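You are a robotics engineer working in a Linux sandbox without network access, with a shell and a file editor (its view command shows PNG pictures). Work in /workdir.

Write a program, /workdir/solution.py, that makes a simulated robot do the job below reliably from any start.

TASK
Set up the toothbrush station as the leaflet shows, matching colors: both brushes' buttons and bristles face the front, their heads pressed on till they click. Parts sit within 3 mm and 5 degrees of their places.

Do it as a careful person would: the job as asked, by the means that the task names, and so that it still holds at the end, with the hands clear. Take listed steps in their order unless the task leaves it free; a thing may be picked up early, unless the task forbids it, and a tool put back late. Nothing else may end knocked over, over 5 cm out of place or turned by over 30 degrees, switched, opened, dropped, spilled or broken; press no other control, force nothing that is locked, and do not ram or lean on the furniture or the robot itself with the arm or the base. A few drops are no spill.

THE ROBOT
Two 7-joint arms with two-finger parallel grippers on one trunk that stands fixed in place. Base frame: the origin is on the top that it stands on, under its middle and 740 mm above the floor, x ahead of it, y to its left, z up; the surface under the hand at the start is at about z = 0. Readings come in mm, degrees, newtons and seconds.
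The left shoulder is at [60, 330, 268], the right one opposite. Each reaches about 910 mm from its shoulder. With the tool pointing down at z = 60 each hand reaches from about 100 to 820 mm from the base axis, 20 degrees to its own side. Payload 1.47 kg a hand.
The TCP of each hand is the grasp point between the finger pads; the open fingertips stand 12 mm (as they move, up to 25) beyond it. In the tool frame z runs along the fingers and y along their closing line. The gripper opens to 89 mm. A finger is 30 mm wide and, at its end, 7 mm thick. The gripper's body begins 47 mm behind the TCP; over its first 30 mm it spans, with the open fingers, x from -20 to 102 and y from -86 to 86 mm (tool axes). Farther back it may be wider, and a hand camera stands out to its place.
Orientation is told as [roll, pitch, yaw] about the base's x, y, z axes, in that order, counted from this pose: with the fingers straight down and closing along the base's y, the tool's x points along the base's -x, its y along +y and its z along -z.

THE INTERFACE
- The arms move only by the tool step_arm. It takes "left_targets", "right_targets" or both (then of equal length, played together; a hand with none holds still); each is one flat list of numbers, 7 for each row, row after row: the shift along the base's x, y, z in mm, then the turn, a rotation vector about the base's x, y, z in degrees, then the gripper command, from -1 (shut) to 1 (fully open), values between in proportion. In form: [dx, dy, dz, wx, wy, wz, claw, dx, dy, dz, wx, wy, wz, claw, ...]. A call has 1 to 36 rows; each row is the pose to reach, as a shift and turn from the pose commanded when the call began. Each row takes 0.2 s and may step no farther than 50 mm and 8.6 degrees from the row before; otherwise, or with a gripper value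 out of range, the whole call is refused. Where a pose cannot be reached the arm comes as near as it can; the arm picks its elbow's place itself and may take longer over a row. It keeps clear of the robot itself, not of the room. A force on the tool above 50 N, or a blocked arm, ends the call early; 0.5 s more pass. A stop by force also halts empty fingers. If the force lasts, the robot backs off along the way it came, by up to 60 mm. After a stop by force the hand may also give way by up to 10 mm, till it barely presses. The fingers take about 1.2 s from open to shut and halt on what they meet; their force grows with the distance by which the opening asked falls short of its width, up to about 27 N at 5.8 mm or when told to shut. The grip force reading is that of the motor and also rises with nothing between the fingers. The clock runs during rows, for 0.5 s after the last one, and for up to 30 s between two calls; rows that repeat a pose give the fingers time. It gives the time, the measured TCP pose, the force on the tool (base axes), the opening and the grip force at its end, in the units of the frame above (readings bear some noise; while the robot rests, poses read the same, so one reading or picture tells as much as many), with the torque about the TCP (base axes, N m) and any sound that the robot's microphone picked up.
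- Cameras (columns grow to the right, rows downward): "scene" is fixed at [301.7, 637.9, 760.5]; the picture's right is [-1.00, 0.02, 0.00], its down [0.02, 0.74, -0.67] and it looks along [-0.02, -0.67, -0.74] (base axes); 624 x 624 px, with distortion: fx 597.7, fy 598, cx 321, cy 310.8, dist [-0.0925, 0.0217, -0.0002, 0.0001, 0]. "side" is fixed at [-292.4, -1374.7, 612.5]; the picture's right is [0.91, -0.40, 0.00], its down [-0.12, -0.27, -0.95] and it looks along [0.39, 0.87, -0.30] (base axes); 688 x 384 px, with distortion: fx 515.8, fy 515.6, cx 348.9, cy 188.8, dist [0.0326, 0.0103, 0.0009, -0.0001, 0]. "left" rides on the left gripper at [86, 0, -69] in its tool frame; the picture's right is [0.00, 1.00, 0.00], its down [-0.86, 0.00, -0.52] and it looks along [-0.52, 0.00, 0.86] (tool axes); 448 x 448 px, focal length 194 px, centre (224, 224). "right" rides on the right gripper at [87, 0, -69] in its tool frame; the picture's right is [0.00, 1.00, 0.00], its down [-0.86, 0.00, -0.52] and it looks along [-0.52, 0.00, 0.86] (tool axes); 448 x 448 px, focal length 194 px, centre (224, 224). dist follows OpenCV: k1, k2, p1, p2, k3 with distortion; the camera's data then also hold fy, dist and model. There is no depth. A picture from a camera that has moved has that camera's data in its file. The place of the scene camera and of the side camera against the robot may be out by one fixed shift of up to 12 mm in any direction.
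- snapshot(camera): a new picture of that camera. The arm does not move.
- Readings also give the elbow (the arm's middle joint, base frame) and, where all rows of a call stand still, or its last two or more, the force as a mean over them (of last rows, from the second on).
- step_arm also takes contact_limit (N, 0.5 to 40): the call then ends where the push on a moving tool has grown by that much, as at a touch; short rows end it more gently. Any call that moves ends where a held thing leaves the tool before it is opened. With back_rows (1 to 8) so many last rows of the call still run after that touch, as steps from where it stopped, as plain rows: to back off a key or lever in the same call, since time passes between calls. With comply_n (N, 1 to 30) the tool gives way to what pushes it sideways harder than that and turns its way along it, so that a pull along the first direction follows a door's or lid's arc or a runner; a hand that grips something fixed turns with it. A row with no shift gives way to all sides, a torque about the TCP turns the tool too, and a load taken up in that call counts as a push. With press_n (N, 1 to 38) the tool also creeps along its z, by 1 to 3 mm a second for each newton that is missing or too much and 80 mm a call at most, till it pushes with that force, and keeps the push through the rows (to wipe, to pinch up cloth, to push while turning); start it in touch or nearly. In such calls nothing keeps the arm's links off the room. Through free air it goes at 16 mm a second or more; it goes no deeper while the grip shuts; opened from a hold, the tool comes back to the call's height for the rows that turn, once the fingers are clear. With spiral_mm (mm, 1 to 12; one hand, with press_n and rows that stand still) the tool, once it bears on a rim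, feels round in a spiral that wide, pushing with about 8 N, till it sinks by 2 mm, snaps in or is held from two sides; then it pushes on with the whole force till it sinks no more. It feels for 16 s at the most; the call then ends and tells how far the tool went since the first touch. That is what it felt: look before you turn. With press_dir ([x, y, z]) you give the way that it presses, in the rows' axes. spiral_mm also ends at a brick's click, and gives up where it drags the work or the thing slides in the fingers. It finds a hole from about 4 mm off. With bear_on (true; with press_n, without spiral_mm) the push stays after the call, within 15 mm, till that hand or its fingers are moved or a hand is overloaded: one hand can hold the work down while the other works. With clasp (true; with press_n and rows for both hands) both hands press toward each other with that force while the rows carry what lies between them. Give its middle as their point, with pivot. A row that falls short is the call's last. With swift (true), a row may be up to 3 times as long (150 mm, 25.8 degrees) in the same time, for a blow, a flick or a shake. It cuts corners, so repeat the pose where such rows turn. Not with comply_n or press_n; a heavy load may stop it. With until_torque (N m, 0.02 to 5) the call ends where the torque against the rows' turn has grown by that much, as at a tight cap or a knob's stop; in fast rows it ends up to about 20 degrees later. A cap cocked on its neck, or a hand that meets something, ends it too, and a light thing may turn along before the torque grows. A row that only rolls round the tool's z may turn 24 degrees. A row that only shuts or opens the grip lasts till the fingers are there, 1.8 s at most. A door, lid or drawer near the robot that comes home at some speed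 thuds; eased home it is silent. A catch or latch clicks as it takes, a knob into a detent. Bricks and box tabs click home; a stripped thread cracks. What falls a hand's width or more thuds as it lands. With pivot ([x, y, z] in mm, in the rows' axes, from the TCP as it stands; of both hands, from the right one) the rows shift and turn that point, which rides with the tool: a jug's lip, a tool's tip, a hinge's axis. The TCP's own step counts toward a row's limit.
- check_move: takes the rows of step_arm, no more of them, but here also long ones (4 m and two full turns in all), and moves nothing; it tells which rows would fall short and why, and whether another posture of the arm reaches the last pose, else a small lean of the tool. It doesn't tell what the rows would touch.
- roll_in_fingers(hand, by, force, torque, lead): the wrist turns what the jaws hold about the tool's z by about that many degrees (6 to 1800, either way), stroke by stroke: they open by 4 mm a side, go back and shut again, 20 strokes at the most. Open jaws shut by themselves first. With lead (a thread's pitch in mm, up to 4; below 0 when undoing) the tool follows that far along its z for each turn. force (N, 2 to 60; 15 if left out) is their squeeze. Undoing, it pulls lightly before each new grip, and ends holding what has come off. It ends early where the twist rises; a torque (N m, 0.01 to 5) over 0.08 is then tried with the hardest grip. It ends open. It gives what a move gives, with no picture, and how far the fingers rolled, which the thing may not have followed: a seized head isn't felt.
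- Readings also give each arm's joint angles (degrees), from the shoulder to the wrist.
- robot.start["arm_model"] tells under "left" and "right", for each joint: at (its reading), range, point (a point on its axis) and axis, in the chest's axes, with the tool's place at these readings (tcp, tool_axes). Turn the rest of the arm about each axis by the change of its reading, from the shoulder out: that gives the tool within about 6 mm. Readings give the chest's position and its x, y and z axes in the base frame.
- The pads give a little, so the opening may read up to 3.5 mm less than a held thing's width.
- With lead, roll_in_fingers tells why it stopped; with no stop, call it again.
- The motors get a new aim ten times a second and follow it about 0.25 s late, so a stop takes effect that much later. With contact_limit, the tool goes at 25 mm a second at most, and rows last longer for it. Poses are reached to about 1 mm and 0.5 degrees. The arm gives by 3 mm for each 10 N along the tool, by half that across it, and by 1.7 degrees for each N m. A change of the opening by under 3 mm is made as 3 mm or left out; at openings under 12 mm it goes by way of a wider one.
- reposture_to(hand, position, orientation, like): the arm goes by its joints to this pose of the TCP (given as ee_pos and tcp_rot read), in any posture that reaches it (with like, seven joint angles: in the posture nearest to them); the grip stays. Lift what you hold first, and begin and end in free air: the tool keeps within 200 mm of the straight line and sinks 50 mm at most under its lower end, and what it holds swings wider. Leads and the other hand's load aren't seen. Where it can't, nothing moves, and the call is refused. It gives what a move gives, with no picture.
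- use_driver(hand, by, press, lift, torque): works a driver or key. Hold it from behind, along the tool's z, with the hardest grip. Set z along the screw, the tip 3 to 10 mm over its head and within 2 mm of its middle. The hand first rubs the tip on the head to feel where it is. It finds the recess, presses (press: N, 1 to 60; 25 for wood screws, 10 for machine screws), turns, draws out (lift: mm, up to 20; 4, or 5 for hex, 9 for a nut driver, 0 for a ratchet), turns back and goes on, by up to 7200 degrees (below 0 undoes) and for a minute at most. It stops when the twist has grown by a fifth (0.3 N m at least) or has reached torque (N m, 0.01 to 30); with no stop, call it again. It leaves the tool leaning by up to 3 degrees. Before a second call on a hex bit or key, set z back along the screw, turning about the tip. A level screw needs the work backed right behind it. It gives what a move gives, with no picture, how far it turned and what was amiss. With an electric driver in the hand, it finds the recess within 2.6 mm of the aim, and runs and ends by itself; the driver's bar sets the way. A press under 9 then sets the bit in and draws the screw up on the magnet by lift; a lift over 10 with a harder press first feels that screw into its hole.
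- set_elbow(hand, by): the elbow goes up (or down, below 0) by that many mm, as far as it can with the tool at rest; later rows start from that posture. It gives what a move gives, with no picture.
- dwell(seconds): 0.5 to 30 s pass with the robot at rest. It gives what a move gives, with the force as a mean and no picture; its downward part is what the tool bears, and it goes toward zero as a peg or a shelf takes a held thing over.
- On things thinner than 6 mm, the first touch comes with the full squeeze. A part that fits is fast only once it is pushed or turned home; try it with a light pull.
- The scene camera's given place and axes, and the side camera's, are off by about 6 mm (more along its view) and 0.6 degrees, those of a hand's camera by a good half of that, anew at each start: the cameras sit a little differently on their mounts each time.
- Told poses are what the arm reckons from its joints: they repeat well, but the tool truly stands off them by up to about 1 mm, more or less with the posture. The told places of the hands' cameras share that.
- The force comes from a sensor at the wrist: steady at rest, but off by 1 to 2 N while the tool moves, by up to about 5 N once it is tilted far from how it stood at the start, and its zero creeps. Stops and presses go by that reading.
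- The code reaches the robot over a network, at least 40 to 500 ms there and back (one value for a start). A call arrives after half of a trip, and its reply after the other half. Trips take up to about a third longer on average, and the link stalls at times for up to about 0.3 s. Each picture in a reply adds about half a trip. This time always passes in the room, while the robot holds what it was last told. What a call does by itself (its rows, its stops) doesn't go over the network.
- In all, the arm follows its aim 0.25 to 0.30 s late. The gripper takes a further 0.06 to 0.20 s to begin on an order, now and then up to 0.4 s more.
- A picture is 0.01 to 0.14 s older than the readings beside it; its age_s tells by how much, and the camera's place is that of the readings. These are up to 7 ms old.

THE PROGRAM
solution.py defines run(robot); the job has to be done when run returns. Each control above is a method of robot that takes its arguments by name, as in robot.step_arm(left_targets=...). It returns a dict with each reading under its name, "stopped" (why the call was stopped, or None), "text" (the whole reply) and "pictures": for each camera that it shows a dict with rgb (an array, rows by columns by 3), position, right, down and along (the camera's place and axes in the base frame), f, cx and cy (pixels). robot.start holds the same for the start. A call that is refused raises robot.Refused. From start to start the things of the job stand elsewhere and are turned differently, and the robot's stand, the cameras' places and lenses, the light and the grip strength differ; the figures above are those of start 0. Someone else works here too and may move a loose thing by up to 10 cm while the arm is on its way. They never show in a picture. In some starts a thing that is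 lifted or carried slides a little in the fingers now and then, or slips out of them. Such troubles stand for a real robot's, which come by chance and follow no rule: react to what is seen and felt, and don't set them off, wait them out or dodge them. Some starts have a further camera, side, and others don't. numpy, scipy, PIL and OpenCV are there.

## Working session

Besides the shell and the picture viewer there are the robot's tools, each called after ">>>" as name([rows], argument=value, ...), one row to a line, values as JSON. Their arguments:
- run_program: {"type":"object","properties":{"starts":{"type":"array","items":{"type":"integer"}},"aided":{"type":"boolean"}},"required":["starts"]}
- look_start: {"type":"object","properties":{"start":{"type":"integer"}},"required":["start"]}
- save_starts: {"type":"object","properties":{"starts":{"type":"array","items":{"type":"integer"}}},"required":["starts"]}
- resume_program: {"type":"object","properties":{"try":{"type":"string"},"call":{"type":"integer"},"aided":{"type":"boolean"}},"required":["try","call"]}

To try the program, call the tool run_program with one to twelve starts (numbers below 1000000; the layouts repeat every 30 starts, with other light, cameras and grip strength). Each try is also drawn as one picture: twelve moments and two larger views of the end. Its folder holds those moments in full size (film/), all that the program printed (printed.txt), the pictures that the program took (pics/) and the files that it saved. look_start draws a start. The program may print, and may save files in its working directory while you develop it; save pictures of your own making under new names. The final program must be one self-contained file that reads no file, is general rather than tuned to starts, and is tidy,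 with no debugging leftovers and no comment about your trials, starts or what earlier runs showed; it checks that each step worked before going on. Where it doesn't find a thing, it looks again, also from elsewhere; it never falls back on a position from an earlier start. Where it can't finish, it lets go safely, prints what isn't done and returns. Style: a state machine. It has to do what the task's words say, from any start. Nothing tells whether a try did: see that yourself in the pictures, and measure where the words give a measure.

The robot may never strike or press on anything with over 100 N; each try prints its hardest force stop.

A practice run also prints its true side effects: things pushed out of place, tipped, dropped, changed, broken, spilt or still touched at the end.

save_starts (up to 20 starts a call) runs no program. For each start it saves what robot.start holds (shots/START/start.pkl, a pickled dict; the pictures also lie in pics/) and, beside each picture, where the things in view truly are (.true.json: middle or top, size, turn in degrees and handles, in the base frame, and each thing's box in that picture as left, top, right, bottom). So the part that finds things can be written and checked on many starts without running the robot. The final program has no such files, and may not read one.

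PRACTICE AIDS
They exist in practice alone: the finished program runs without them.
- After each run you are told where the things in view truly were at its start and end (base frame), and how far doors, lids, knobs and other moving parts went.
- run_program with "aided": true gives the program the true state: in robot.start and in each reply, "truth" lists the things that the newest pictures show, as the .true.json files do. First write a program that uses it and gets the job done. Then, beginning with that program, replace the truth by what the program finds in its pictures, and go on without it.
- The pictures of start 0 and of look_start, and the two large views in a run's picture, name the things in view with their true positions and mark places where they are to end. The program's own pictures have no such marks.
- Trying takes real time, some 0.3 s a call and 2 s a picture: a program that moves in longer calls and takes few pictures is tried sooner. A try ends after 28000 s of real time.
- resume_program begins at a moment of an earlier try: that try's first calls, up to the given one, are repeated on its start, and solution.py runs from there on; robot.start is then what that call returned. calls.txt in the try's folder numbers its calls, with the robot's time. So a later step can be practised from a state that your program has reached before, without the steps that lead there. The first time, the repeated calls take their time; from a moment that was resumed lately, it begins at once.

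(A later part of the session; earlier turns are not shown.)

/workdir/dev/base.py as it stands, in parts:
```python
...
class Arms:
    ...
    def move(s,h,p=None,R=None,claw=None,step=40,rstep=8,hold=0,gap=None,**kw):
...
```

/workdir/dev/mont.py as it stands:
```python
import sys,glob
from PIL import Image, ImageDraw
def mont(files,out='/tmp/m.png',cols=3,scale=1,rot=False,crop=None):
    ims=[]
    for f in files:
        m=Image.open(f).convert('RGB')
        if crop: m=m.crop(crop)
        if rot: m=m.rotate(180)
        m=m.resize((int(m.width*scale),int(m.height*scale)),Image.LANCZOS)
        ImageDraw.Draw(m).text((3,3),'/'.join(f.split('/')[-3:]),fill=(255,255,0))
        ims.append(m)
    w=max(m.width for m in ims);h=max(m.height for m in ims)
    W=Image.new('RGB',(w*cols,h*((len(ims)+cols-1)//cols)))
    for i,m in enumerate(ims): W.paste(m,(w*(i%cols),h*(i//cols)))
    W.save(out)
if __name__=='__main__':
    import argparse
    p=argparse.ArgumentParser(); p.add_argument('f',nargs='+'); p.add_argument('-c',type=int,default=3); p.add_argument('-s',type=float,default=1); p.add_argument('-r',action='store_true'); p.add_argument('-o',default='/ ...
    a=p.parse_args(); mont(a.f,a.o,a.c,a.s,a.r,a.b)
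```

```bash
cd /workdir && grep -v '^STOP' runs/010_start9/printed.txt | sed "s/{'stopped.*/STOPPED/; s/\"stopped in.*//" | cut -c1-170 | head -125
```

```text
r want [ 330. -250.  330.] got [330.6, -250.1, 330.0] [0.0, -0.1, 0.3] F [0.0, 0.0, 0.1] T [0.0, -0.01, 0.0] gap 29.6 0.1 t 143.9 
--- cup
l want [240. 349. 250.] got [239.6, 348.9, 249.7] [-0.1, 14.9, -0.1] F [0.1, 0.0, -0.2] T [-0.02, 0.02, 0.01] gap 74.8 0.1 t 145.2 
l want [215. 349. 140.] got [215.4, 349.2, 140.1] [0.0, 15.1, 0.0] F [0.3, 0.2, 0.5] T [-0.04, 0.01, 0.01] gap 74.8 0.1 t 146.4 
   TRUE upturned gargle cup [215.0, 349.0, 48.0] -37.0 0 [8.0, 88.0]
l want [215. 349.  80.] got [215.3, 348.6, 80.0] [0.0, 15.0, -0.1] F [0.0, 0.2, -0.2] T [-0.04, 0.0, 0.0] gap 74.8 0.0 t 149.5 
l want [215. 349.  80.] got [215.3, 348.7, 80.2] [0.0, 14.9, 0.0] F [0.0, 0.0, 0.1] T [-0.02, -0.01, 0.0] gap 54.0 25.2 t 151.4 
   TRUE upturned gargle cup [215.0, 348.0, 48.0] -37.0 0 [8.0, 89.0]
l want [225. 349. 200.] got [224.7, 349.2, 199.9] [0.0, 14.9, 0.0] F [0.3, -0.1, -0.8] T [0.0, 0.07, 0.0] gap 54.0 24.9 t 152.9 
   TRUE upturned gargle cup [224.0, 349.0, 168.0] -37.0 0 [128.0, 208.0]
l want [300. 162. 200.] got [300.4, 161.7, 199.7] [0.1, 14.9, 0.0] F [-0.1, 0.2, -0.8] T [-0.03, -0.02, 0.01] gap 54.0 24.4 t 154.7 
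l want [398. 162. 200.] got [397.3, 162.0, 200.5] [0.0, 14.9, -0.1] F [0.2, 0.4, -0.5] T [-0.06, 0.01, 0.01] gap 54.0 24.3 t 156.7 
l want [398. 162. 120.] got [397.6, 161.7, 120.2] [0.0, 14.9, -0.1] F [0.0, 0.2, -0.3] T [-0.04, -0.01, 0.0] gap 54.0 24.3 t 158.4 
   TRUE upturned gargle cup [397.0, 162.0, 88.0] -37.0 0 [48.0, 128.0]
   TRUE toothbrush station base [398.0, 70.0, 34.0] -90.0 0 [9.0, 59.0]
l want [398.  162.  108.5] got [397.8, 161.9, 108.5] [0.0, 14.9, -0.1] F [-0.1, 0.1, -0.3] T [-0.02, -0.02, 0.0] gap 54.0 25.0 t 159.9 
   feel [4, 0, 0] [ 1.8 -0.1  0.3] True
   feel [-4, 0, 0] [-0.7  0.3 -0.1] True
   feel [0, 4, 0] [ 0.2  1.3 -0.6] True
   feel [0, -4, 0] [ 0.6 -0.7 -0.4] True
l want [398. 162. 100.] got [398.5, 162.5, 106.7] [0.1, 14.9, -0.1] F [0.3, 0.7, 0.5] T [0.02, 0.02, 0.01] gap 54.0 24.6 t 168.7 STOPPED
   TRUE upturned gargle cup [398.0, 162.0, 75.0] -37.0 0 [35.0, 115.0]
l want [398.5 162.5 106.7] got [397.3, 162.3, 106.8] [0.1, 14.9, -0.1] F [-0.2, 0.0, -0.1] T [0.0, -0.02, 0.0] gap 65.9 0.2 t 170.0 
l want [398.5 162.5 166.7] got [397.8, 162.0, 167.1] [0.0, 14.8, -0.1] F [-0.1, 0.6, -0.1] T [-0.08, -0.02, 0.03] gap 65.9 0.1 t 171.0 
   TRUE upturned gargle cup [398.0, 162.0, 75.0] -36.0 0 [35.0, 115.0]
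l want [398.5 162.5 266.7] got [397.9, 161.9, 266.9] [0.0, 14.8, -0.1] F [0.1, 0.4, -0.4] T [-0.07, 0.02, 0.02] gap 65.9 0.0 t 172.2 
--- pink
l want [428. 260. 260.] got [427.3, 259.5, 259.8] [-0.2, 0.0, -25.2] F [-0.6, 0.4, 0.4] T [-0.06, -0.09, 0.0] gap 39.9 0.0 t 173.6 
l want [428. 260. 205.] got [427.0, 259.5, 205.1] [-0.1, 0.1, -25.0] F [-0.1, 0.0, 0.0] T [-0.01, -0.03, 0.01] gap 39.9 0.1 t 174.6 
   TRUE pink toothbrush handle [428.0, 260.0, 91.0] -115.0 0 [8.0, 174.0]
l want [428. 260. 148.] got [427.4, 259.4, 148.2] [-0.1, 0.1, -25.0] F [-0.2, 0.2, 0.2] T [-0.05, -0.04, 0.0] gap 39.9 0.0 t 177.5 
l want [428. 260. 148.] got [427.4, 259.4, 148.2] [-0.2, 0.1, -25.0] F [-0.1, 0.1, 0.2] T [-0.03, -0.01, 0.01] gap 24.4 25.2 t 178.9 
   TRUE pink toothbrush handle [427.0, 259.0, 91.0] -115.0 1 [9.0, 174.0]
l want [428. 260. 300.] got [427.3, 259.4, 299.9] [-0.2, 0.2, -25.0] F [-0.2, 0.1, -1.0] T [-0.03, -0.04, 0.0] gap 24.4 24.4 t 180.4 
   TRUE pink toothbrush handle [427.0, 259.0, 243.0] -115.0 1 [160.0, 326.0]
l want [380.  40. 300.] got [378.9, 38.6, 300.3] [-0.2, 0.1, 0.2] F [-0.1, 0.3, -1.2] T [-0.05, -0.03, 0.0] gap 24.4 24.9 t 182.3 
l want [380.   40.  202.6] got [379.5, 39.7, 202.9] [0.0, 0.0, 0.2] F [-0.4, 0.2, -0.9] T [-0.04, -0.06, 0.0] gap 24.4 24.8 t 183.5 
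   TRUE pink toothbrush handle [380.0, 40.0, 146.0] -90.0 1 [63.0, 229.0]
l want [380.   40.  186.6] got [379.2, 39.3, 186.0] [-0.1, 0.0, 0.2] F [-0.1, -0.3, -1.2] T [-0.06, -0.06, 0.0] gap 24.4 24.4 t 185.4 
   feel [4, 0, 0] [ 3.3 -0.7  0.2] False
   feel [-4, 0, 0] [-4.7 -0.5  0.3] False
   feel [0, 4, 0] [-0.1  0.8 -0.3] True
   feel [0, -4, 0] [-0.6 -1.7 -0.3] True
l want [380.   40.  166.6] got [380.3, 39.8, 174.6] [-0.3, 0.1, 0.2] F [-0.2, 0.5, 0.9] T [0.0, -0.09, 0.0] gap 24.4 25.1 t 195.1 STOPPED
   TRUE pink toothbrush handle [380.0, 40.0, 118.0] -90.0 0 [35.0, 200.0]
l want [380.3  39.8 174.6] got [380.2, 39.8, 174.6] [-0.2, 0.1, 0.2] F [-0.3, 0.0, 0.1] T [-0.01, -0.06, 0.0] gap 35.7 0.0 t 196.2 
l want [380.3  39.8 244.6] got [380.2, 40.1, 244.5] [-0.3, 0.0, 0.2] F [0.0, 0.0, 0.2] T [-0.01, -0.02, 0.0] gap 35.7 0.1 t 197.2 
   TRUE pink toothbrush handle [381.0, 40.0, 118.0] -90.0 0 [35.0, 200.0]
l want [380.3  39.8 284.6] got [379.5, 40.0, 284.5] [-0.3, 0.1, 0.2] F [-0.2, 0.0, 0.0] T [0.0, -0.04, -0.01] gap 35.7 0.2 t 198.2 
--- blue
l want [428. 340. 260.] got [427.6, 338.9, 259.6] [0.0, 0.0, 19.8] F [-0.3, 0.1, -0.1] T [-0.03, -0.05, 0.0] gap 39.7 0.0 t 201.2 
l want [428. 340. 205.] got [427.5, 339.0, 205.6] [0.1, 0.0, 19.9] F [0.1, -0.3, 0.1] T [0.03, 0.01, 0.0] gap 39.7 0.0 t 202.2 
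   TRUE blue toothbrush handle [428.0, 340.0, 91.0] -70.0 0 [8.0, 173.0]
l want [428. 340. 148.] got [427.7, 340.3, 147.5] [0.0, 0.0, 19.8] F [-0.3, 0.2, 0.1] T [-0.05, -0.05, 0.01] gap 39.7 0.0 t 205.9 
l want [428. 340. 148.] got [427.7, 340.2, 147.5] [0.0, 0.0, 19.8] F [-0.2, 0.1, 0.1] T [-0.05, -0.04, 0.0] gap 24.4 25.2 t 207.3 
   TRUE blue toothbrush handle [428.0, 340.0, 91.0] -70.0 0 [8.0, 173.0]
l want [428. 340. 300.] got [427.1, 339.9, 299.9] [0.1, 0.0, 19.8] F [-0.3, 0.0, -1.0] T [-0.02, -0.06, 0.0] gap 24.4 24.9 t 208.7 
   TRUE blue toothbrush handle [428.0, 340.0, 243.0] -70.0 0 [161.0, 326.0]
l want [380. 100. 300.] got [379.7, 99.6, 300.1] [0.0, 0.0, -0.2] F [-0.2, 0.2, -0.8] T [-0.05, -0.05, -0.01] gap 24.4 25.3 t 210.8 
l want [380.  100.  202.6] got [379.4, 99.8, 202.9] [0.0, 0.0, -0.2] F [-0.4, -0.2, -1.1] T [0.01, -0.06, 0.0] gap 24.4 24.4 t 212.0 
   TRUE blue toothbrush handle [380.0, 100.0, 146.0] -90.0 0 [64.0, 229.0]
l want [380.  100.  186.6] got [379.6, 100.6, 186.5] [0.0, 0.0, -0.2] F [-0.2, 0.0, -1.1] T [-0.01, -0.03, 0.0] gap 24.4 24.9 t 213.8 
   feel [4, 0, 0] [3.4 0.8 0.1] False
   feel [-4, 0, 0] [-4.4  0.5  0. ] False
   feel [0, 4, 0] [-0.1  0.9 -0.4] True
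   feel [0, -4, 0] [-0.7 -1.2  0.1] True
l want [380.  100.  166.6] got [380.0, 99.8, 174.1] [0.4, 0.0, -0.1] F [-0.4, 0.5, 0.6] T [0.03, -0.07, 0.0] gap 24.4 25.1 t 223.4 STOPPED
   TRUE blue toothbrush handle [381.0, 100.0, 117.0] -90.0 0 [35.0, 200.0]
l want [380.   99.8 174.1] got [380.0, 99.8, 174.0] [0.4, 0.0, -0.1] F [-0.3, 0.0, -0.1] T [-0.02, -0.05, 0.0] gap 35.7 0.1 t 224.7 
l want [380.   99.8 244.1] got [380.1, 100.3, 243.7] [0.3, 0.0, -0.1] F [0.0, 0.3, -0.1] T [-0.05, -0.02, -0.01] gap 35.7 0.1 t 225.7 
   TRUE blue toothbrush handle [380.0, 101.0, 117.0] -90.0 0 [35.0, 200.0]
l want [380.   99.8 284.1] got [380.4, 100.4, 284.6] [0.3, -0.1, -0.1] F [0.2, 0.1, -0.3] T [-0.03, 0.03, 0.0] gap 35.7 0.0 t 226.7 
l want [300. 300. 350.] got [300.1, 300.2, 350.0] [0.2, -0.2, -0.1] F [-0.7, 0.1, 0.2] T [-0.01, -0.11, -0.01] gap 35.7 0.1 t 228.5 
--- pink
r want [ 358. -200.  220.] got [358.3, -199.8, 219.6] [-0.1, 0.2, 25.0] F [0.6, 0.2, 0.1] T [0.0, 0.06, 0.01] gap 23.5 0.1 t 230.1 
r want [ 358. -200.  130.] got [358.1, -199.5, 129.8] [0.0, 0.2, 24.9] F [-0.6, -0.4, -0.1] T [0.06, -0.09, 0.01] gap 23.5 0.0 t 231.3 
   TRUE pink brush head [356.0, -201.0, 49.0] -65.0 0 [9.0, 88.0]
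r want [ 358. -200.   89.] got [358.8, -199.7, 89.5] [0.0, 0.0, 24.9] F [-0.2, -0.1, 0.3] T [0.03, -0.04, 0.01] gap 23.5 0.0 t 233.6 
r want [ 358. -200.   89.] got [358.7, -199.8, 89.4] [0.0, 0.0, 24.9] F [-0.3, -0.2, 0.1] T [0.04, -0.05, 0.01] gap 11.1 24.7 t 235.0 
   TRUE pink brush head [356.0, -201.0, 49.0] -65.0 0 [9.0, 88.0]
r want [ 358. -200.  114.] got [357.9, -200.4, 114.0] [0.0, 0.0, 24.9] F [-0.2, 0.0, 0.2] T [0.0, -0.04, 0.01] gap 11.1 25.6 t 237.4 
r want [ 358.  -200.   309.6] got [357.7, -200.5, 308.7] [0.0, 0.0, 25.0] F [0.0, 0.1, -0.1] T [-0.01, -0.02, 0.01] gap 11.1 24.7 t 239.0 
r want [380.   40.  309.6] got [379.8, 40.0, 309.9] [-0.2, 0.1, 0.1] F [0.4, 0.0, 0.2] T [0.02, 0.03, 0.01] gap 11.1 24.9 t 241.0 
r want [380.   40.  283.6] got [379.9, 39.5, 283.6] [-0.2, 0.1, 0.2] F [0.1, 0.4, -0.2] T [-0.05, -0.01, 0.01] gap 11.1 24.9 t 241.8 
   TRUE pink toothbrush handle [381.0, 40.0, 117.0] -90.0 0 [35.0, 200.0]
   TRUE pink brush head [377.0, 39.0, 242.0] -90.0 1 [203.0, 281.0]
r want [380.   40.  271.6] got [380.3, 40.1, 273.4] [-0.1, 0.0, 0.2] F [0.0, 0.0, 1.1] T [0.03, -0.03, 0.01] gap 11.1 24.6 t 243.5 STOPPED
   feel [3, 0, 0] [ 2.5 -0.9  0.4] False
   feel [-3, 0, 0] [-2.7 -0.2  0.8] True
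   feel [0, 3, 0] [0.1 1.3 0.2] True
   feel [0, -3, 0] [ 0.3 -2.5  0.1] False
   TRUE pink toothbrush handle [380.0, 40.0, 117.0] -90.0 0 [35.0, 200.0]
   TRUE pink brush head [377.0, 40.0, 232.0] -90.0 1 [193.0, 271.0]
r want [380.   40.  254.6] got [380.4, 40.3, 271.1] [0.0, -0.1, 0.2] F [-0.2, 0.0, -1.0] T [0.0, -0.03, 0.02] gap 11.1 25.3 t 252.4 STOPPED
   TRUE pink toothbrush handle [380.0, 40.0, 121.0] -90.0 0 [38.0, 203.0]
   TRUE pink brush head [377.0, 40.0, 230.0] -90.0 1 [191.0, 269.0]
r want [380.   40.  247.6] got [380.3, 40.7, 266.7] [0.0, -0.2, 0.2] F [-0.2, -0.1, 0.9] T [0.01, -0.03, 0.01] gap 11.1 24.6 t 254.3 STOPPED
['time_s: 254.3', 
r want [380.   40.  247.6] got [380.2, 40.3, 265.7] [0.3, -0.4, 0.2] F [-0.2, 0.0, 1.1] T [-0.02, -0.02, 0.01] gap 11.1 24.9 t 256.1 STOPPED
['time_s: 256.1', 
r want [380.   40.  247.6] got [380.3, 40.4, 261.2] [0.0, -0.3, 0.2] F [-0.2, 0.2, 1.0] T [0.03, -0.09, 0.0] gap 10.7 25.1 t 258.6 {'heard': 'snap', 'stopped in row 10 (r
['time_s: 258.6', 'heard: snap', 
r want [380.   40.  247.6] got [381.4, 41.1, 260.3] [0.5, -0.5, 0.2] F [-0.7, -1.4, 20.2] T [-0.08, 0.03, 0.02] gap 11.1 24.6 t 260.6 
['time_s: 260.6']
r want [380.   40.  247.6] got [382.3, 41.4, 256.8] [0.9, -1.0, 0.1] F [-1.0, -2.0, 31.4] T [-0.18, -0.08, 0.0] gap 10.7 24.4 t 262.6 
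['time_s: 262.6']
   TRUE pink toothbrush handle [381.0, 41.0, 117.0] -90.0 1 [34.0, 200.0]
   TRUE pink brush head [379.0, 42.0, 219.0] -90.0 0 [180.0, 258.0]
r want [382.3  41.4 256.8] got [382.1, 41.0, 257.0] [0.7, -1.0, 0.1] F [-0.1, 0.2, 0.3] T [-0.03, -0.02, 0.0] gap 21.6 0.1 t 264.6 
r want [382.3  41.4 296.8] got [378.0, 37.9, 273.9] [-0.1, -0.1, 0.1] F [0.0, 0.1, 0.3] T [-0.01, -0.01, 0.01] gap 21.6 0.1 t 265.5 
   TRUE pink toothbrush handle [380.0, 41.0, 118.0] -90.0 0 [35.0, 200.0]
   TRUE pink brush head [378.0, 41.0, 220.0] -90.0 0 [181.0, 259.0]
r want [378.   37.9 293.9] got [377.8, 37.5, 293.9] [0.0, -0.1, 0.2] F [-0.2, 0.1, 0.3] T [0.0, -0.05, 0.01] gap 21.6 0.1 t 266.4 
--- blue
r want [ 278. -200.  220.] got [277.6, -199.9, 219.8] [0.1, 0.1, -20.1] F [0.0, -0.1, 0.5] T [0.02, -0.01, 0.01] gap 24.8 0.1 t 268.5 
r want [ 278. -200.  130.] got [277.9, -200.7, 130.4] [-0.1, 0.1, -20.1] F [-0.5, 0.1, 0.3] T [-0.01, -0.09, 0.01] gap 24.8 0.0 t 269.7 
   TRUE blue brush head [276.0, -199.0, 49.0] -110.0 0 [10.0, 88.0]
r want [ 278. -200.   89.] got [277.6, -200.4, 89.4] [0.0, 0.1, -20.1] F [0.0, -0.1, 0.6] T [0.02, -0.02, 0.01] gap 24.8 0.1 t 272.1 
r want [ 278. -200.   89.] got [277.6, -200.4, 89.4] [0.0, 0.0, -20.1] F [0.0, -0.1, 0.3] T [0.05, -0.05, 0.01] gap 10.7 24.6 t 273.5 
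   TRUE blue brush head [276.0, -200.0, 49.0] -110.0 0 [10.0, 88.0]
r want [ 278. -200.  114.] got [277.6, -200.3, 114.3] [0.0, 0.0, -20.1] F [-0.3, 0.1, 0.2] T [-0.02, -0.06, 0.01] gap 10.7 25.0 t 275.1 
r want [ 278.  -200.   309.6] got [277.7, -200.6, 309.3] [0.0, 0.1, -20.0] F [0.1, -0.1, -0.2] T [0.03, 0.0, 0.01] gap 10.7 24.7 t 276.7 
r want [380.  100.  309.6] got [379.9, 100.3, 309.9] [0.1, 0.3, 0.1] F [0.0, 0.2, 0.1] T [0.0, -0.01, 0.02] gap 10.7 25.0 t 278.9 
r want [380.  100.  283.6] got [380.3, 100.0, 284.8] [0.2, 0.2, 0.0] F [-0.6, -0.2, 0.0] T [0.03, -0.09, 0.02] gap 10.7 24.7 t 279.7 
   TRUE blue toothbrush handle [380.0, 101.0, 117.0] -90.0 0 [35.0, 200.0]
```

```bash
cd /workdir && python3 dev/mont.py -r -s 0.9 -c 5 $(ls runs/010_start9/pics/*_left.png runs/010_start9/pics/*_right.png| sort | grep -v /000_ | tail -30)
```

```text
(no output)
```

View /tmp/m.png

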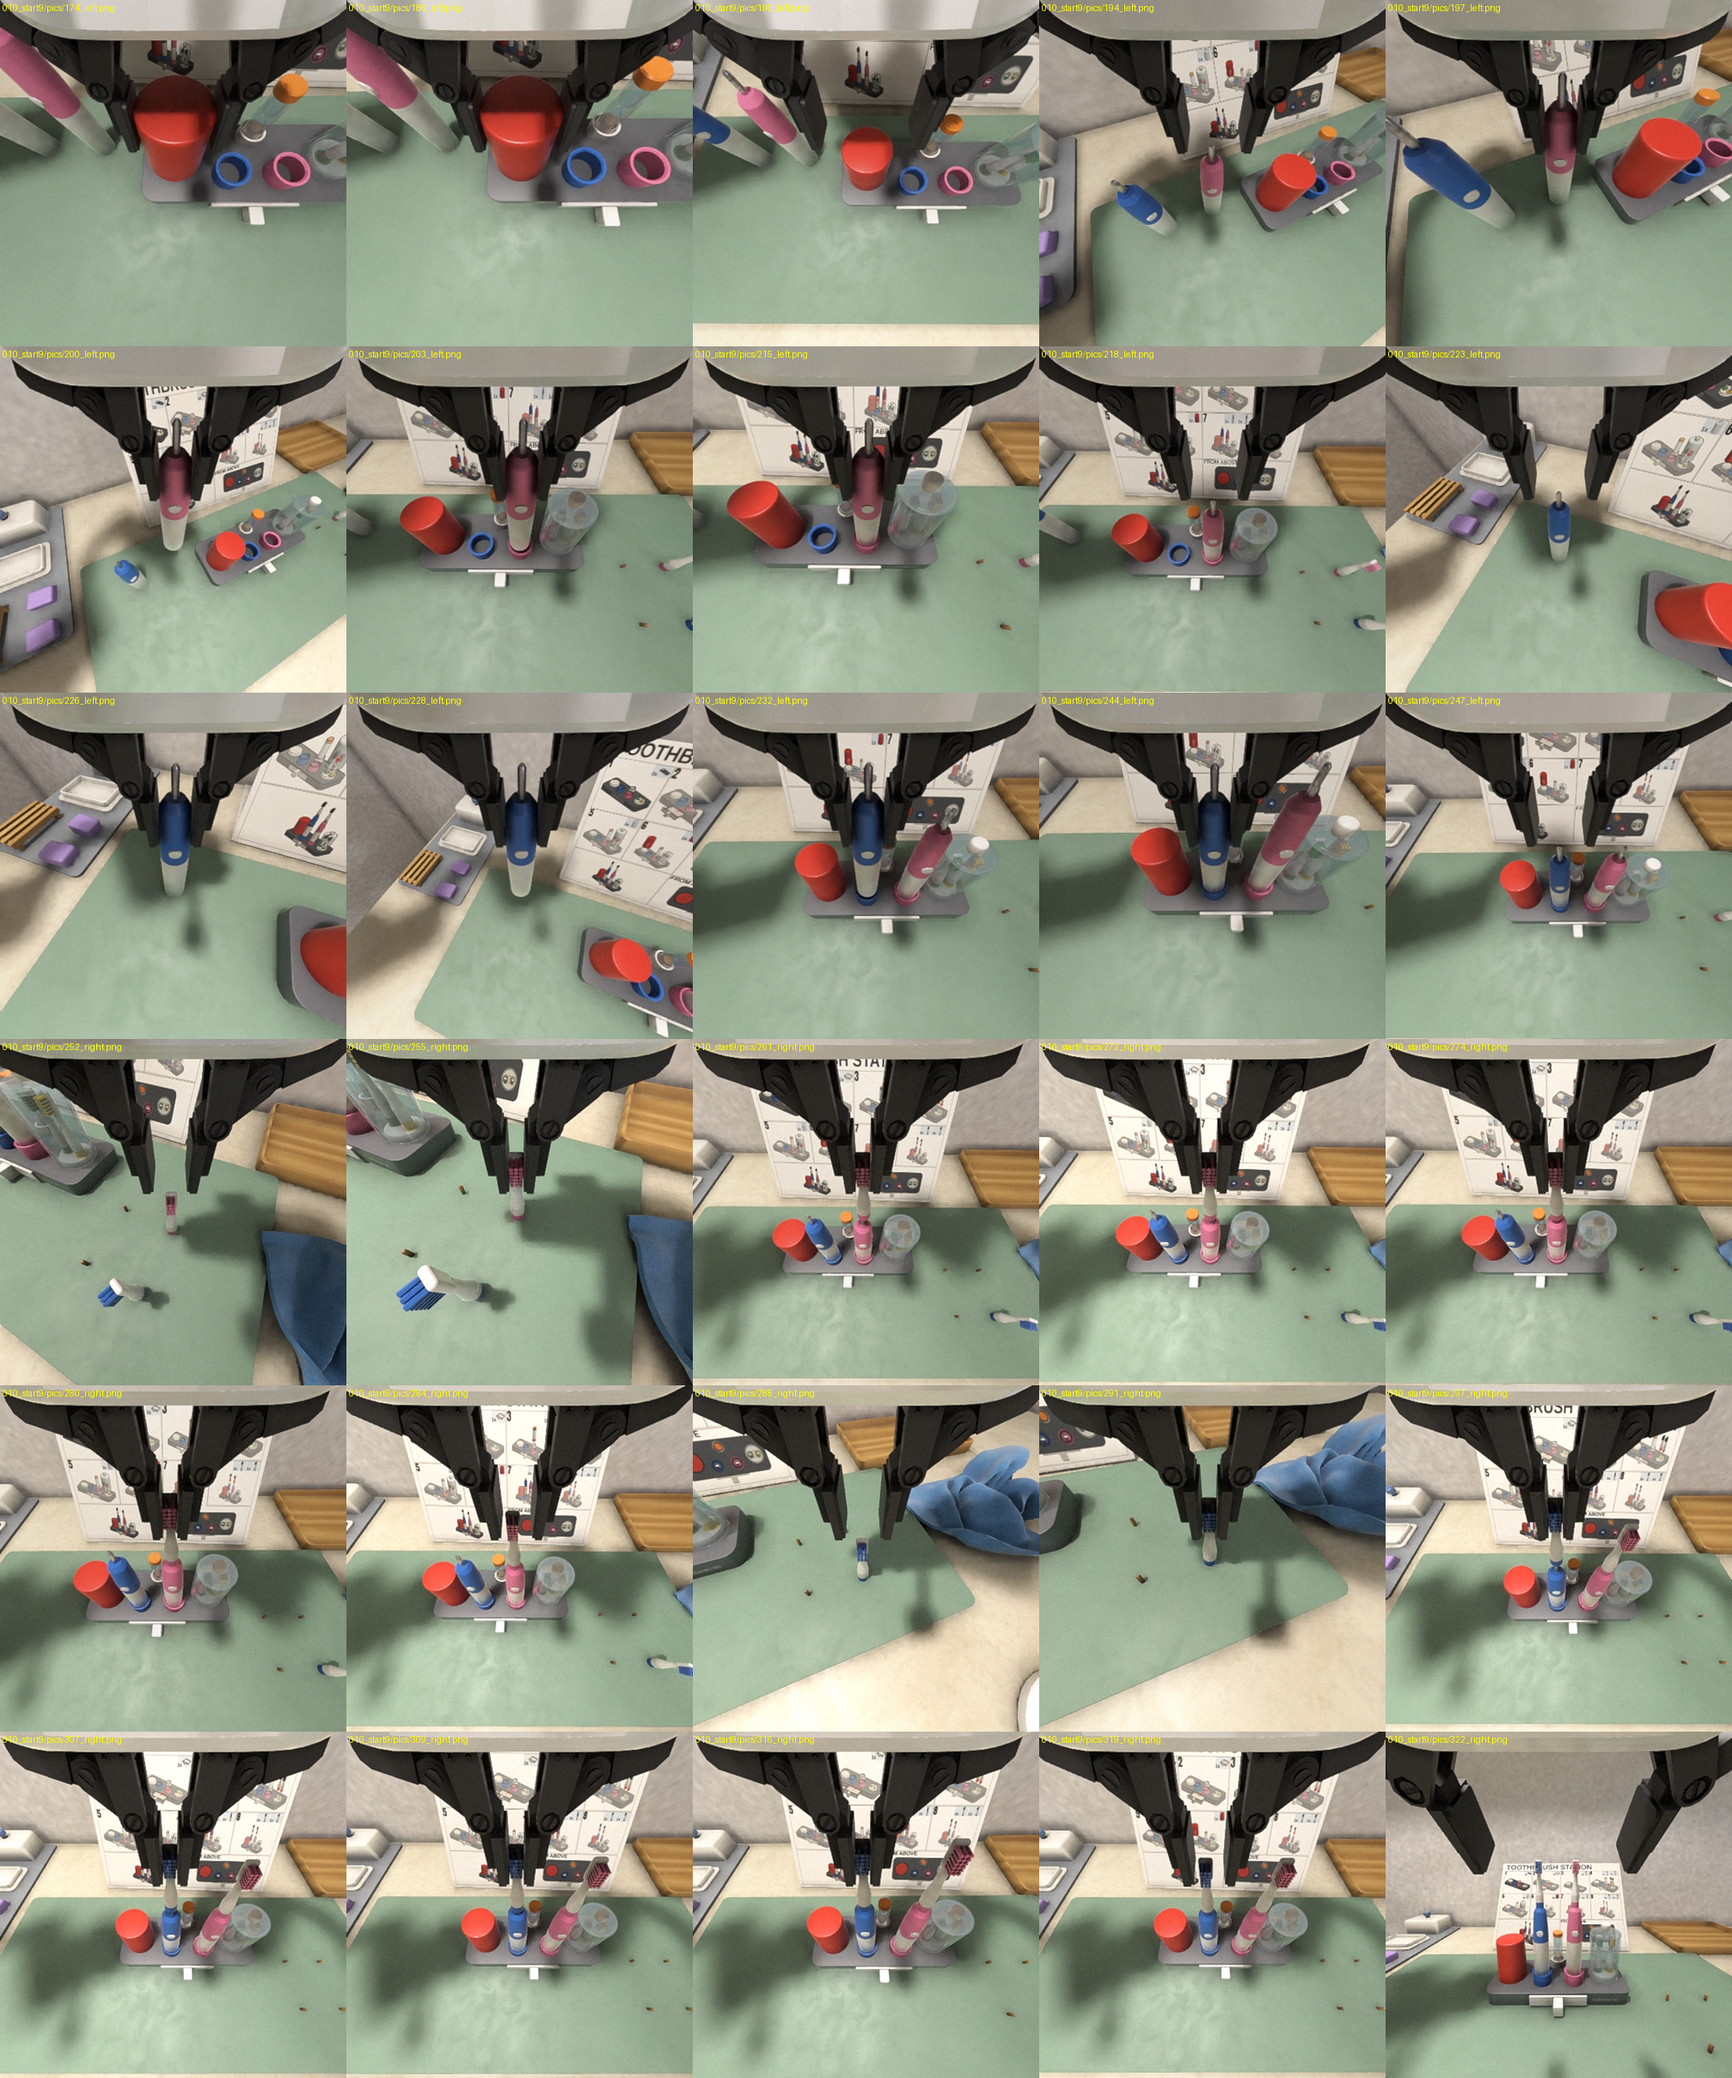

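```bash
cd /workdir
cat runs/010_start9/calls.txt | awk '{printf "%s:%s%s ", $1,$2,substr($4,2,1)} END{print ""}'
python3 - <<'E'
import pickle,numpy as np
s=pickle.load(open('/workdir/shots/9/start.pkl','rb'))
print(s['arm_model']['left'])
E
cat > dev/e9.py <<'E'
def run(robot):
    a=Arms(robot,False)
    h='left' if robot.start['left_finger_force']>10 else 'right'
    a.claw['left']=a.claw['right']=-1
    c=a.cmd[h][0].copy(); print(h,c,robot.start[h+'_finger_gap'])
    for lim in (3,6):
      for m in (1.2,1.8,2.6):
        out=[]
        for d in([1,0,0],[-1,0,0],[0,1,0],[0,-1,0]):
            q=c+m*np.array(d); a.move(h,q+[0,0,3]); a.move(h,q); g=np.array(a.last[h+'_ee_pos'])-c
            a.move(h,q+[0,0,-DEPTH],contact_limit=lim,step=2); e=np.array(a.last[h+'_ee_pos'])-c
            out.append(f"{np.round(g[:2],1)}->{np.round(e,1)}"); a.move(h,[*a.cmd[h][0][:2],c[2]+3],step=5)
        print('RES',lim,m,*out)
    t=time.time(); r=robot.check_move(**{h+'_targets':[0,0,100,0,0,0,-1, -100,100,100,0,0,80,-1, -100,100,0,0,0,160,-1, -200,250,0,0,0,160,-1,0,0,100,0,0,80,-1]}); print(time.time()-t,r)
    print([ (t['name'],t['centre'],t['tilt']) for t in a.last.get('truth',[])])
E
(cat dev/base.py dev/e9.py; echo "DEPTH=11") > solution.py
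```

```text
1:1.7t 2:3.9t 3:4.7t 4:4.7n 5:9.9t 6:11.4t 7:11.5n 8:12.5t 9:12.5n 10:14.3t 11:15.1t 12:15.1n 13:16.9t 14:17.0n 15:18.1t 16:18.9t 17:20.0t 18:20.8t 19:22.0t 20:22.8t 21:23.9t 22:24.7t 23:24.7n 24:29.6t 25:29.6n 26:30.9t 27:32.0t 28:32.1n 29:33.3t 30:34.7t 31:36.6t 32:38.0t 33:38.1n 34:40.3t 35:45.8t 36:45.9n 37:47.3t 38:47.3n 39:48.5t 40:48.6n 41:50.0t 42:51.2t 43:51.2n 44:52.4t 45:53.7t 46:54.5t 47:55.4t 48:56.2t 49:57.2t 50:58.0t 51:59.2t 52:60.0t 53:61.7t 54:61.8n 55:63.0t 56:63.9t 57:64.0n 58:66.2t 59:68.2t 60:69.3t 61:69.4n 62:71.2t 63:72.6t 64:72.7n 65:74.2t 66:75.2t 67:76.8t 68:77.8t 69:77.8n 70:79.2t 71:80.3t 72:81.1t 73:82.1t 74:82.9t 75:84.0t 76:84.8t 77:85.9t 78:86.6t 79:88.1t 80:88.2n 81:89.2t 82:90.0t 83:90.0n 84:90.8t 85:92.4t 86:93.6t 87:93.6n 88:95.5t 89:96.7t 90:96.7n 91:98.3t 92:99.3t 93:100.7t 94:101.7t 95:101.7n 96:103.1t 97:104.3t 98:105.0t 99:106.1t 100:106.9t 101:108.1t 102:108.9t 103:109.9t 104:110.7t 105:111.8t 106:111.8n 107:113.4t 108:114.3t 109:114.4n 110:115.2t 111:116.5t 112:117.5t 113:117.6n 114:118.9t 115:120.3t 116:120.3n 117:121.7t 118:121.8n 119:123.0t 120:123.0n 121:127.0t 122:127.1n 123:128.9t 124:130.3t 125:131.1t 126:132.4t 127:133.2t 128:134.6t 129:135.4t 130:136.9t 131:137.7t 132:138.9t 133:138.9n 134:140.1t 135:141.1t 136:143.9t 137:145.2t 138:146.4t 139:146.5n 140:149.5t 141:151.4t 142:151.5n 143:152.9t 144:152.9n 145:154.7t 146:156.7t 147:158.4t 148:158.5n 149:159.9t 150:161.1t 151:161.9t 152:162.9t 153:163.7t 154:164.9t 155:165.7t 156:166.8t 157:167.6t 158:168.7t 159:168.8n 160:170.0t 161:171.0t 162:171.0n 163:172.2t 164:173.6t 165:174.6t 166:174.6n 167:177.5t 168:178.9t 169:179.0n 170:180.4t 171:180.4n 172:182.3t 173:183.5t 174:183.6n 175:185.4t 176:186.6t 177:187.3t 178:188.5t 179:189.3t 180:190.5t 181:191.3t 182:192.5t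 183:193.3t 184:195.1t 185:195.2n 186:196.2t 187:197.2t 188:197.2n 189:198.2t 190:201.2t 191:202.2t 192:202.2n 193:205.9t 194:207.3t 195:207.3n 196:208.7t 197:208.8n 198:210.8t 199:212.0t 200:212.0n 201:213.8t 202:215.0t 203:215.8t 204:217.0t 205:217.7t 206:218.8t 207:219.6t 208:220.8t 209:221.6t 210:223.4t 211:223.5n 212:224.7t 213:225.7t 214:225.7n 215:226.7t 216:228.5t 217:230.1t 218:231.3t 219:231.3n 220:233.6t 221:235.0t 222:235.0n 223:237.4t 224:239.0t 225:241.0t 226:241.8t 227:241.8n 228:243.5t 229:244.5t 230:245.3t 231:246.6t 232:247.4t 233:248.5t 234:249.3t 235:250.3t 236:251.1t 237:251.1n 238:252.4t 239:252.4n 240:254.3t 241:256.1t 242:258.6t 243:260.6t 244:262.6t 245:262.7n 246:264.6t 247:265.5t 248:265.6n 249:266.4t 250:268.5t 251:269.7t 252:269.8n 253:272.1t 254:273.5t 255:273.5n 256:275.1t 257:276.7t 258:278.9t 259:279.7t 260:279.8n 261:281.7t 262:282.7t 263:283.4t 264:284.7t 265:285.5t 266:286.9t 267:287.6t 268:288.7t 269:289.5t 270:289.5n 271:290.8t 272:290.9n 273:292.8t 274:294.6t 275:297.3t 276:299.3t 277:301.2t 278:301.3n 279:303.4t 280:304.1t 281:304.2n 282:305.0t 283:306.9t 284:307.0n 
{'at': [38.69, -19.05, -15.47, 123.89, -5.22, 74.58, -154.68], 'range': [[-175.0, 175.0], [-116.0, 118.0], [-175.0, 175.0], [-3.0, 181.0], [-175.0, 175.0], [-95.0, 178.0], [-175.0, 175.0]], 'point': [[60.0, 330.0, 0.0], [60.0, 330.0, 0.0], [-14.6, 389.8, 277.0], [31.5, 370.8, 293.5], [351.2, 226.6, 276.8], [351.2, 226.6, 276.8], [419.9, 194.1, 179.8]], 'axis': [[0.0, 0.0, -1.0], [0.6251, 0.7805, 0.0], [0.2547, -0.204, -0.9453], [0.4057, 0.9099, -0.0871], [-0.8707, 0.4137, 0.2661], [0.4293, 0.9032, 0.0006], [-0.0002, -0.0006, 1.0]], 'slides': [False, False, False, False, False, False, False], 'tcp': [419.9, 194.2, 30.0], 'tool_axes': [[-1.0, 0.0017, -0.0002], [0.0017, 1.0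, 0.0006], [0.0002, 0.0006, -1.0]]}
```

>>> resume_program(try="010_start9", call=42, aided=true)

```text
start 9: the program crashed; ended at 151 s after 97 calls; force stops 0; side effects: bs timer is still touched; picture: runs/011_start9/film.png
truly, at the start (base frame, mm): blue toothbrush handle middle [428.0, 340.0, 91.0], turned -70.0 degrees; pink toothbrush handle middle [428.0, 260.0, 91.0], turned -115.0 degrees; green brush head middle [356.0, -130.0, 48.0], turned -90.0 degrees; yellow brush head middle [276.0, -130.0, 48.0], turned -90.0 degrees; brush head cover middle [435.0, -128.0, 64.0], turned 100.0 degrees; upturned gargle cup middle [215.0, 349.0, 48.0], turned -37.0 degrees; sand timer middle [359.0, 241.0, 48.0], turned -108.0 degrees; drip drawer middle [252.0, 235.0, 18.0], turned -90.0 degrees; blue brush head middle [276.0, -199.0, 48.0], turned -110.0 degrees; pink brush head middle [356.0, -201.0, 48.0], turned -65.0 degrees; toothbrush station base middle [398.0, 70.0, 34.0], turned -90.0 degrees; toothbrush board middle [358.0, 70.0, 11.0], turned -90.0 degrees; toothbrush station leaflet middle [641.0, 63.0, 133.0], turned -92.0 degrees; lavender guest soap middle [417.0, 530.0, 19.0], turned -86.0 degrees; lavender guest soap middle [483.0, 530.0, 19.0], turned -93.0 degrees
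truly, at the end (base frame, mm): blue toothbrush handle middle [428.0, 340.0, 91.0], turned -70.0 degrees; pink toothbrush handle middle [428.0, 260.0, 91.0], turned -115.0 degrees; green brush head middle [356.0, -130.0, 49.0], turned -90.0 degrees; yellow brush head middle [276.0, -130.0, 49.0], turned -90.0 degrees; brush head cover middle [435.0, -128.0, 65.0], turned 100.0 degrees; upturned gargle cup middle [215.0, 349.0, 48.0], turned -37.0 degrees; sand timer middle [430.0, 68.0, 96.0], turned -108.0 degrees; drip drawer middle [372.0, 70.0, 23.0], turned -90.0 degrees; blue brush head middle [276.0, -199.0, 49.0], turned -110.0 degrees; pink brush head middle [356.0, -201.0, 49.0], turned -65.0 degrees; toothbrush station base middle [398.0, 70.0, 34.0], turned -90.0 degrees; toothbrush board middle [358.0, 70.0, 12.0], turned -90.0 degrees; toothbrush station leaflet middle [641.0, 63.0, 133.0], turned -92.0 degrees; blue guest towel middle [349.0, -452.0, 22.0], its own corners [[425.0, -549.0, 3.0], [329.0, -486.0, 3.0], [217.0, -489.0, 34.0], [402.0, -304.0, 12.0]], 30% lying open
{'name': 'pink toothbrush handle', 'centre': [428.0, 260.0, 91.0], 'size': [28.0, 28.0, 165.0], 'yaw': -115.0, 'tilt': 0, 'foot_top_z': [9.0, 174.0]}, {'name': 'green brush head', 'centre': [356.0, -130.0, 49.0], 'size': [14.0, 18.0, 78.0], 'yaw': -90.0, 'tilt': 0, 'foot_top_z': [10.0, 88.0]}, {'name': 'yellow brush head', 'centre': [276.0, -130.0, 49.0], 'size': [14.0, 18.0, 78.0], 'yaw': -90.0, 'tilt': 0, 'foot_top_z': [10.0, 88.0]}, {'name': 'brush head cover', 'centre': [435.0, -128.0, 65.0], 'size': [58.0, 58.0, 110.0], 'yaw': 100.0, 'tilt': 0, 'foot_top_z': [10.0, 120.0]}, {'name': 'upturned gargle cup', 'centre': [215.0, 349.0, 48.0], 'size': [56.0, 56.0, 80.0], 'yaw': -37.0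, 'tilt': 0, 'foot_top_z': [8.0, 88.0]}, {'name': 'sand timer', 'centre': [430.0, 68.0, 96.0], 'size': [22.0, 22.0, 80.0], 'yaw': -108.0, 'tilt': 1, 'foot_top_z': [55.0, 136.0]}, {'name': 'drip drawer', 'centre': [372.0, 70.0, 23.0], 'size': [100.0, 96.0, 19.0], 'yaw': -90.0, 'tilt': 0, 'foot_top_z': [13.0, 32.0]}, {'name': 'blue brush head', 'centre': [276.0, -199.0, 49.0], 'size': [14.0, 18.0, 78.0], 'yaw': -110.0, 'tilt': 0, 'foot_top_z': [10.0, 88.0]}, {'name': 'pink brush head', 'centre': [356.0, -201.0, 49.0], 'size': [14.0, 18.0, 78.0], 'yaw': -65.0, 'tilt': 0, 'foot_top_z': [10.0, 88.0]}, {'name': 'toothbrush station base', 'centre': [398.0, 70.0, 34.0], 'size': [260.0, 100.0, 50.0], 'yaw': -90.0, 'tilt': 0, 'foot_top_z': [9.0, 59.0]}, {'name': 'toothbrush board', 'centre': [358.0, 70.0, 12.0], 'size': [780.0, 320.0, 21.0], 'yaw': -90.0, 'tilt': 0, 'foot_top_z': [0.0, 23.0]}, {'name': 'toothbrush station leaflet', 'centre': [641.0, 63.0, 133.0], 'size': [420.0, 193.0, 265.0], 'yaw': -92.0, 'tilt': 0, 'foot_top_z': [0.0, 265.0]}, {'name': 'blue guest towel', 'centre': [349.0, -452.0, 22.0], 'corners': [[229.0, -418.0, 26.0], [217.0, -489.0, 34.0], [460.0, -530.0, 19.0], [402.0, -304.0, 12.0]], 'top_z': 79.0, 'own_corners': [[425.0, -549.0, 3.0], [329.0, -486.0, 3.0], [217.0, -489.0, 34.0], [402.0, -304.0, 12.0]], 'lies_open': 0.3}], 'pictures': {}}
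Traceback (most recent call last):
  File "solution.py", line 54, in run
    print([ (t['name'],t['centre'],t['tilt']) for t in a.last.get('truth',[])])
                                   ~^^^^^^^^
KeyError: 'tilt'
```

>>> resume_program(try="010_start9", call=68, aided=true)

```text
start 9: the program ran to its end; ended at 185 s after 97 calls; force stops 0; side effects: bs head green is still touched; picture: runs/012_start9/film.png
truly, at the start (base frame, mm): blue toothbrush handle middle [428.0, 340.0, 91.0], turned -70.0 degrees; pink toothbrush handle middle [428.0, 260.0, 91.0], turned -115.0 degrees; green brush head middle [356.0, -130.0, 48.0], turned -90.0 degrees; yellow brush head middle [276.0, -130.0, 48.0], turned -90.0 degrees; brush head cover middle [435.0, -128.0, 64.0], turned 100.0 degrees; upturned gargle cup middle [215.0, 349.0, 48.0], turned -37.0 degrees; sand timer middle [359.0, 241.0, 48.0], turned -108.0 degrees; drip drawer middle [252.0, 235.0, 18.0], turned -90.0 degrees; blue brush head middle [276.0, -199.0, 48.0], turned -110.0 degrees; pink brush head middle [356.0, -201.0, 48.0], turned -65.0 degrees; toothbrush station base middle [398.0, 70.0, 34.0], turned -90.0 degrees; toothbrush board middle [358.0, 70.0, 11.0], turned -90.0 degrees; toothbrush station leaflet middle [641.0, 63.0, 133.0], turned -92.0 degrees; lavender guest soap middle [417.0, 530.0, 19.0], turned -86.0 degrees; lavender guest soap middle [483.0, 530.0, 19.0], turned -93.0 degrees
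truly, at the end (base frame, mm): blue toothbrush handle middle [428.0, 340.0, 91.0], turned -70.0 degrees; pink toothbrush handle middle [428.0, 260.0, 91.0], turned -115.0 degrees; green brush head middle [395.0, -14.0, 105.0], turned -90.0 degrees; yellow brush head middle [276.0, -130.0, 48.0], turned -90.0 degrees; brush head cover middle [435.0, -128.0, 64.0], turned 100.0 degrees; upturned gargle cup middle [215.0, 349.0, 48.0], turned -37.0 degrees; sand timer middle [429.0, 71.0, 75.0], turned -109.0 degrees; drip drawer middle [372.0, 70.0, 22.0], turned -90.0 degrees; blue brush head middle [276.0, -199.0, 48.0], turned -110.0 degrees; pink brush head middle [356.0, -201.0, 48.0], turned -65.0 degrees; toothbrush station base middle [398.0, 70.0, 34.0], turned -90.0 degrees; toothbrush board middle [358.0, 70.0, 11.0], turned -90.0 degrees; toothbrush station leaflet middle [641.0, 63.0, 133.0], turned -92.0 degrees; lavender guest soap middle [417.0, 530.0, 19.0], turned -86.0 degrees; lavender guest soap middle [483.0, 530.0, 19.0], turned -93.0 degrees
[66.0, 145.0]}, {'name': 'yellow brush head', 'centre': [276.0, -130.0, 48.0], 'size': [14.0, 18.0, 78.0], 'yaw': -90.0, 'tilt': 0, 'foot_top_z': [9.0, 87.0]}, {'name': 'brush head cover', 'centre': [435.0, -128.0, 64.0], 'size': [58.0, 58.0, 110.0], 'yaw': 100.0, 'tilt': 0, 'foot_top_z': [9.0, 119.0]}, {'name': 'upturned gargle cup', 'centre': [215.0, 349.0, 48.0], 'size': [56.0, 56.0, 80.0], 'yaw': -37.0, 'tilt': 0, 'foot_top_z': [8.0, 88.0]}, {'name': 'sand timer', 'centre': [429.0, 71.0, 75.0], 'size': [22.0, 22.0, 80.0], 'yaw': -109.0, 'tilt': 0, 'foot_top_z': [35.0, 115.0]}, {'name': 'drip drawer', 'centre': [372.0, 70.0, 22.0], 'size': [100.0, 96.0, 19.0], 'yaw': -90.0, 'tilt': 0, 'foot_top_z': [13.0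, 32.0]}, {'name': 'blue brush head', 'centre': [276.0, -199.0, 48.0], 'size': [14.0, 18.0, 78.0], 'yaw': -110.0, 'tilt': 0, 'foot_top_z': [9.0, 87.0]}, {'name': 'pink brush head', 'centre': [356.0, -201.0, 48.0], 'size': [14.0, 18.0, 78.0], 'yaw': -65.0, 'tilt': 0, 'foot_top_z': [9.0, 87.0]}, {'name': 'toothbrush station base', 'centre': [398.0, 70.0, 34.0], 'size': [260.0, 100.0, 50.0], 'yaw': -90.0, 'tilt': 0, 'foot_top_z': [9.0, 59.0]}, {'name': 'toothbrush board', 'centre': [358.0, 70.0, 11.0], 'size': [780.0, 320.0, 21.0], 'yaw': -90.0, 'tilt': 0, 'foot_top_z': [0.0, 23.0]}, {'name': 'toothbrush station leaflet', 'centre': [641.0, 63.0, 133.0], 'size': [420.0, 193.0, 265.0], 'yaw': -92.0, 'tilt': 0, 'foot_top_z': [0.0, 265.0]}, {'name': 'lavender guest soap', 'centre': [417.0, 530.0, 19.0], 'size': [46.0, 34.0, 22.0], 'yaw': -86.0, 'tilt': 0, 'foot_top_z': [8.0, 30.0]}, {'name': 'lavender guest soap', 'centre': [483.0, 530.0, 19.0], 'size': [46.0, 34.0, 22.0], 'yaw': -93.0, 'tilt': 0, 'foot_top_z': [8.0, 30.0]}], 'pictures': {}}
[('blue toothbrush handle', [428.0, 340.0, 91.0], 0), ('pink toothbrush handle', [428.0, 260.0, 91.0], 0), ('green brush head', [395.0, -14.0, 105.0], 1), ('yellow brush head', [276.0, -130.0, 48.0], 0), ('brush head cover', [435.0, -128.0, 64.0], 0), ('upturned gargle cup', [215.0, 349.0, 48.0], 0), ('sand timer', [429.0, 71.0, 75.0], 0), ('drip drawer', [372.0, 70.0, 22.0], 0), ('blue brush head', [276.0, -199.0, 48.0], 0), ('pink brush head', [356.0, -201.0, 48.0], 0), ('toothbrush station base', [398.0, 70.0, 34.0], 0), ('toothbrush board', [358.0, 70.0, 11.0], 0), ('toothbrush station leaflet', [641.0, 63.0, 133.0], 0), ('lavender guest soap', [417.0, 530.0, 19.0], 0), ('lavender guest soap', [483.0, 530.0, 19.0], 0)]
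```

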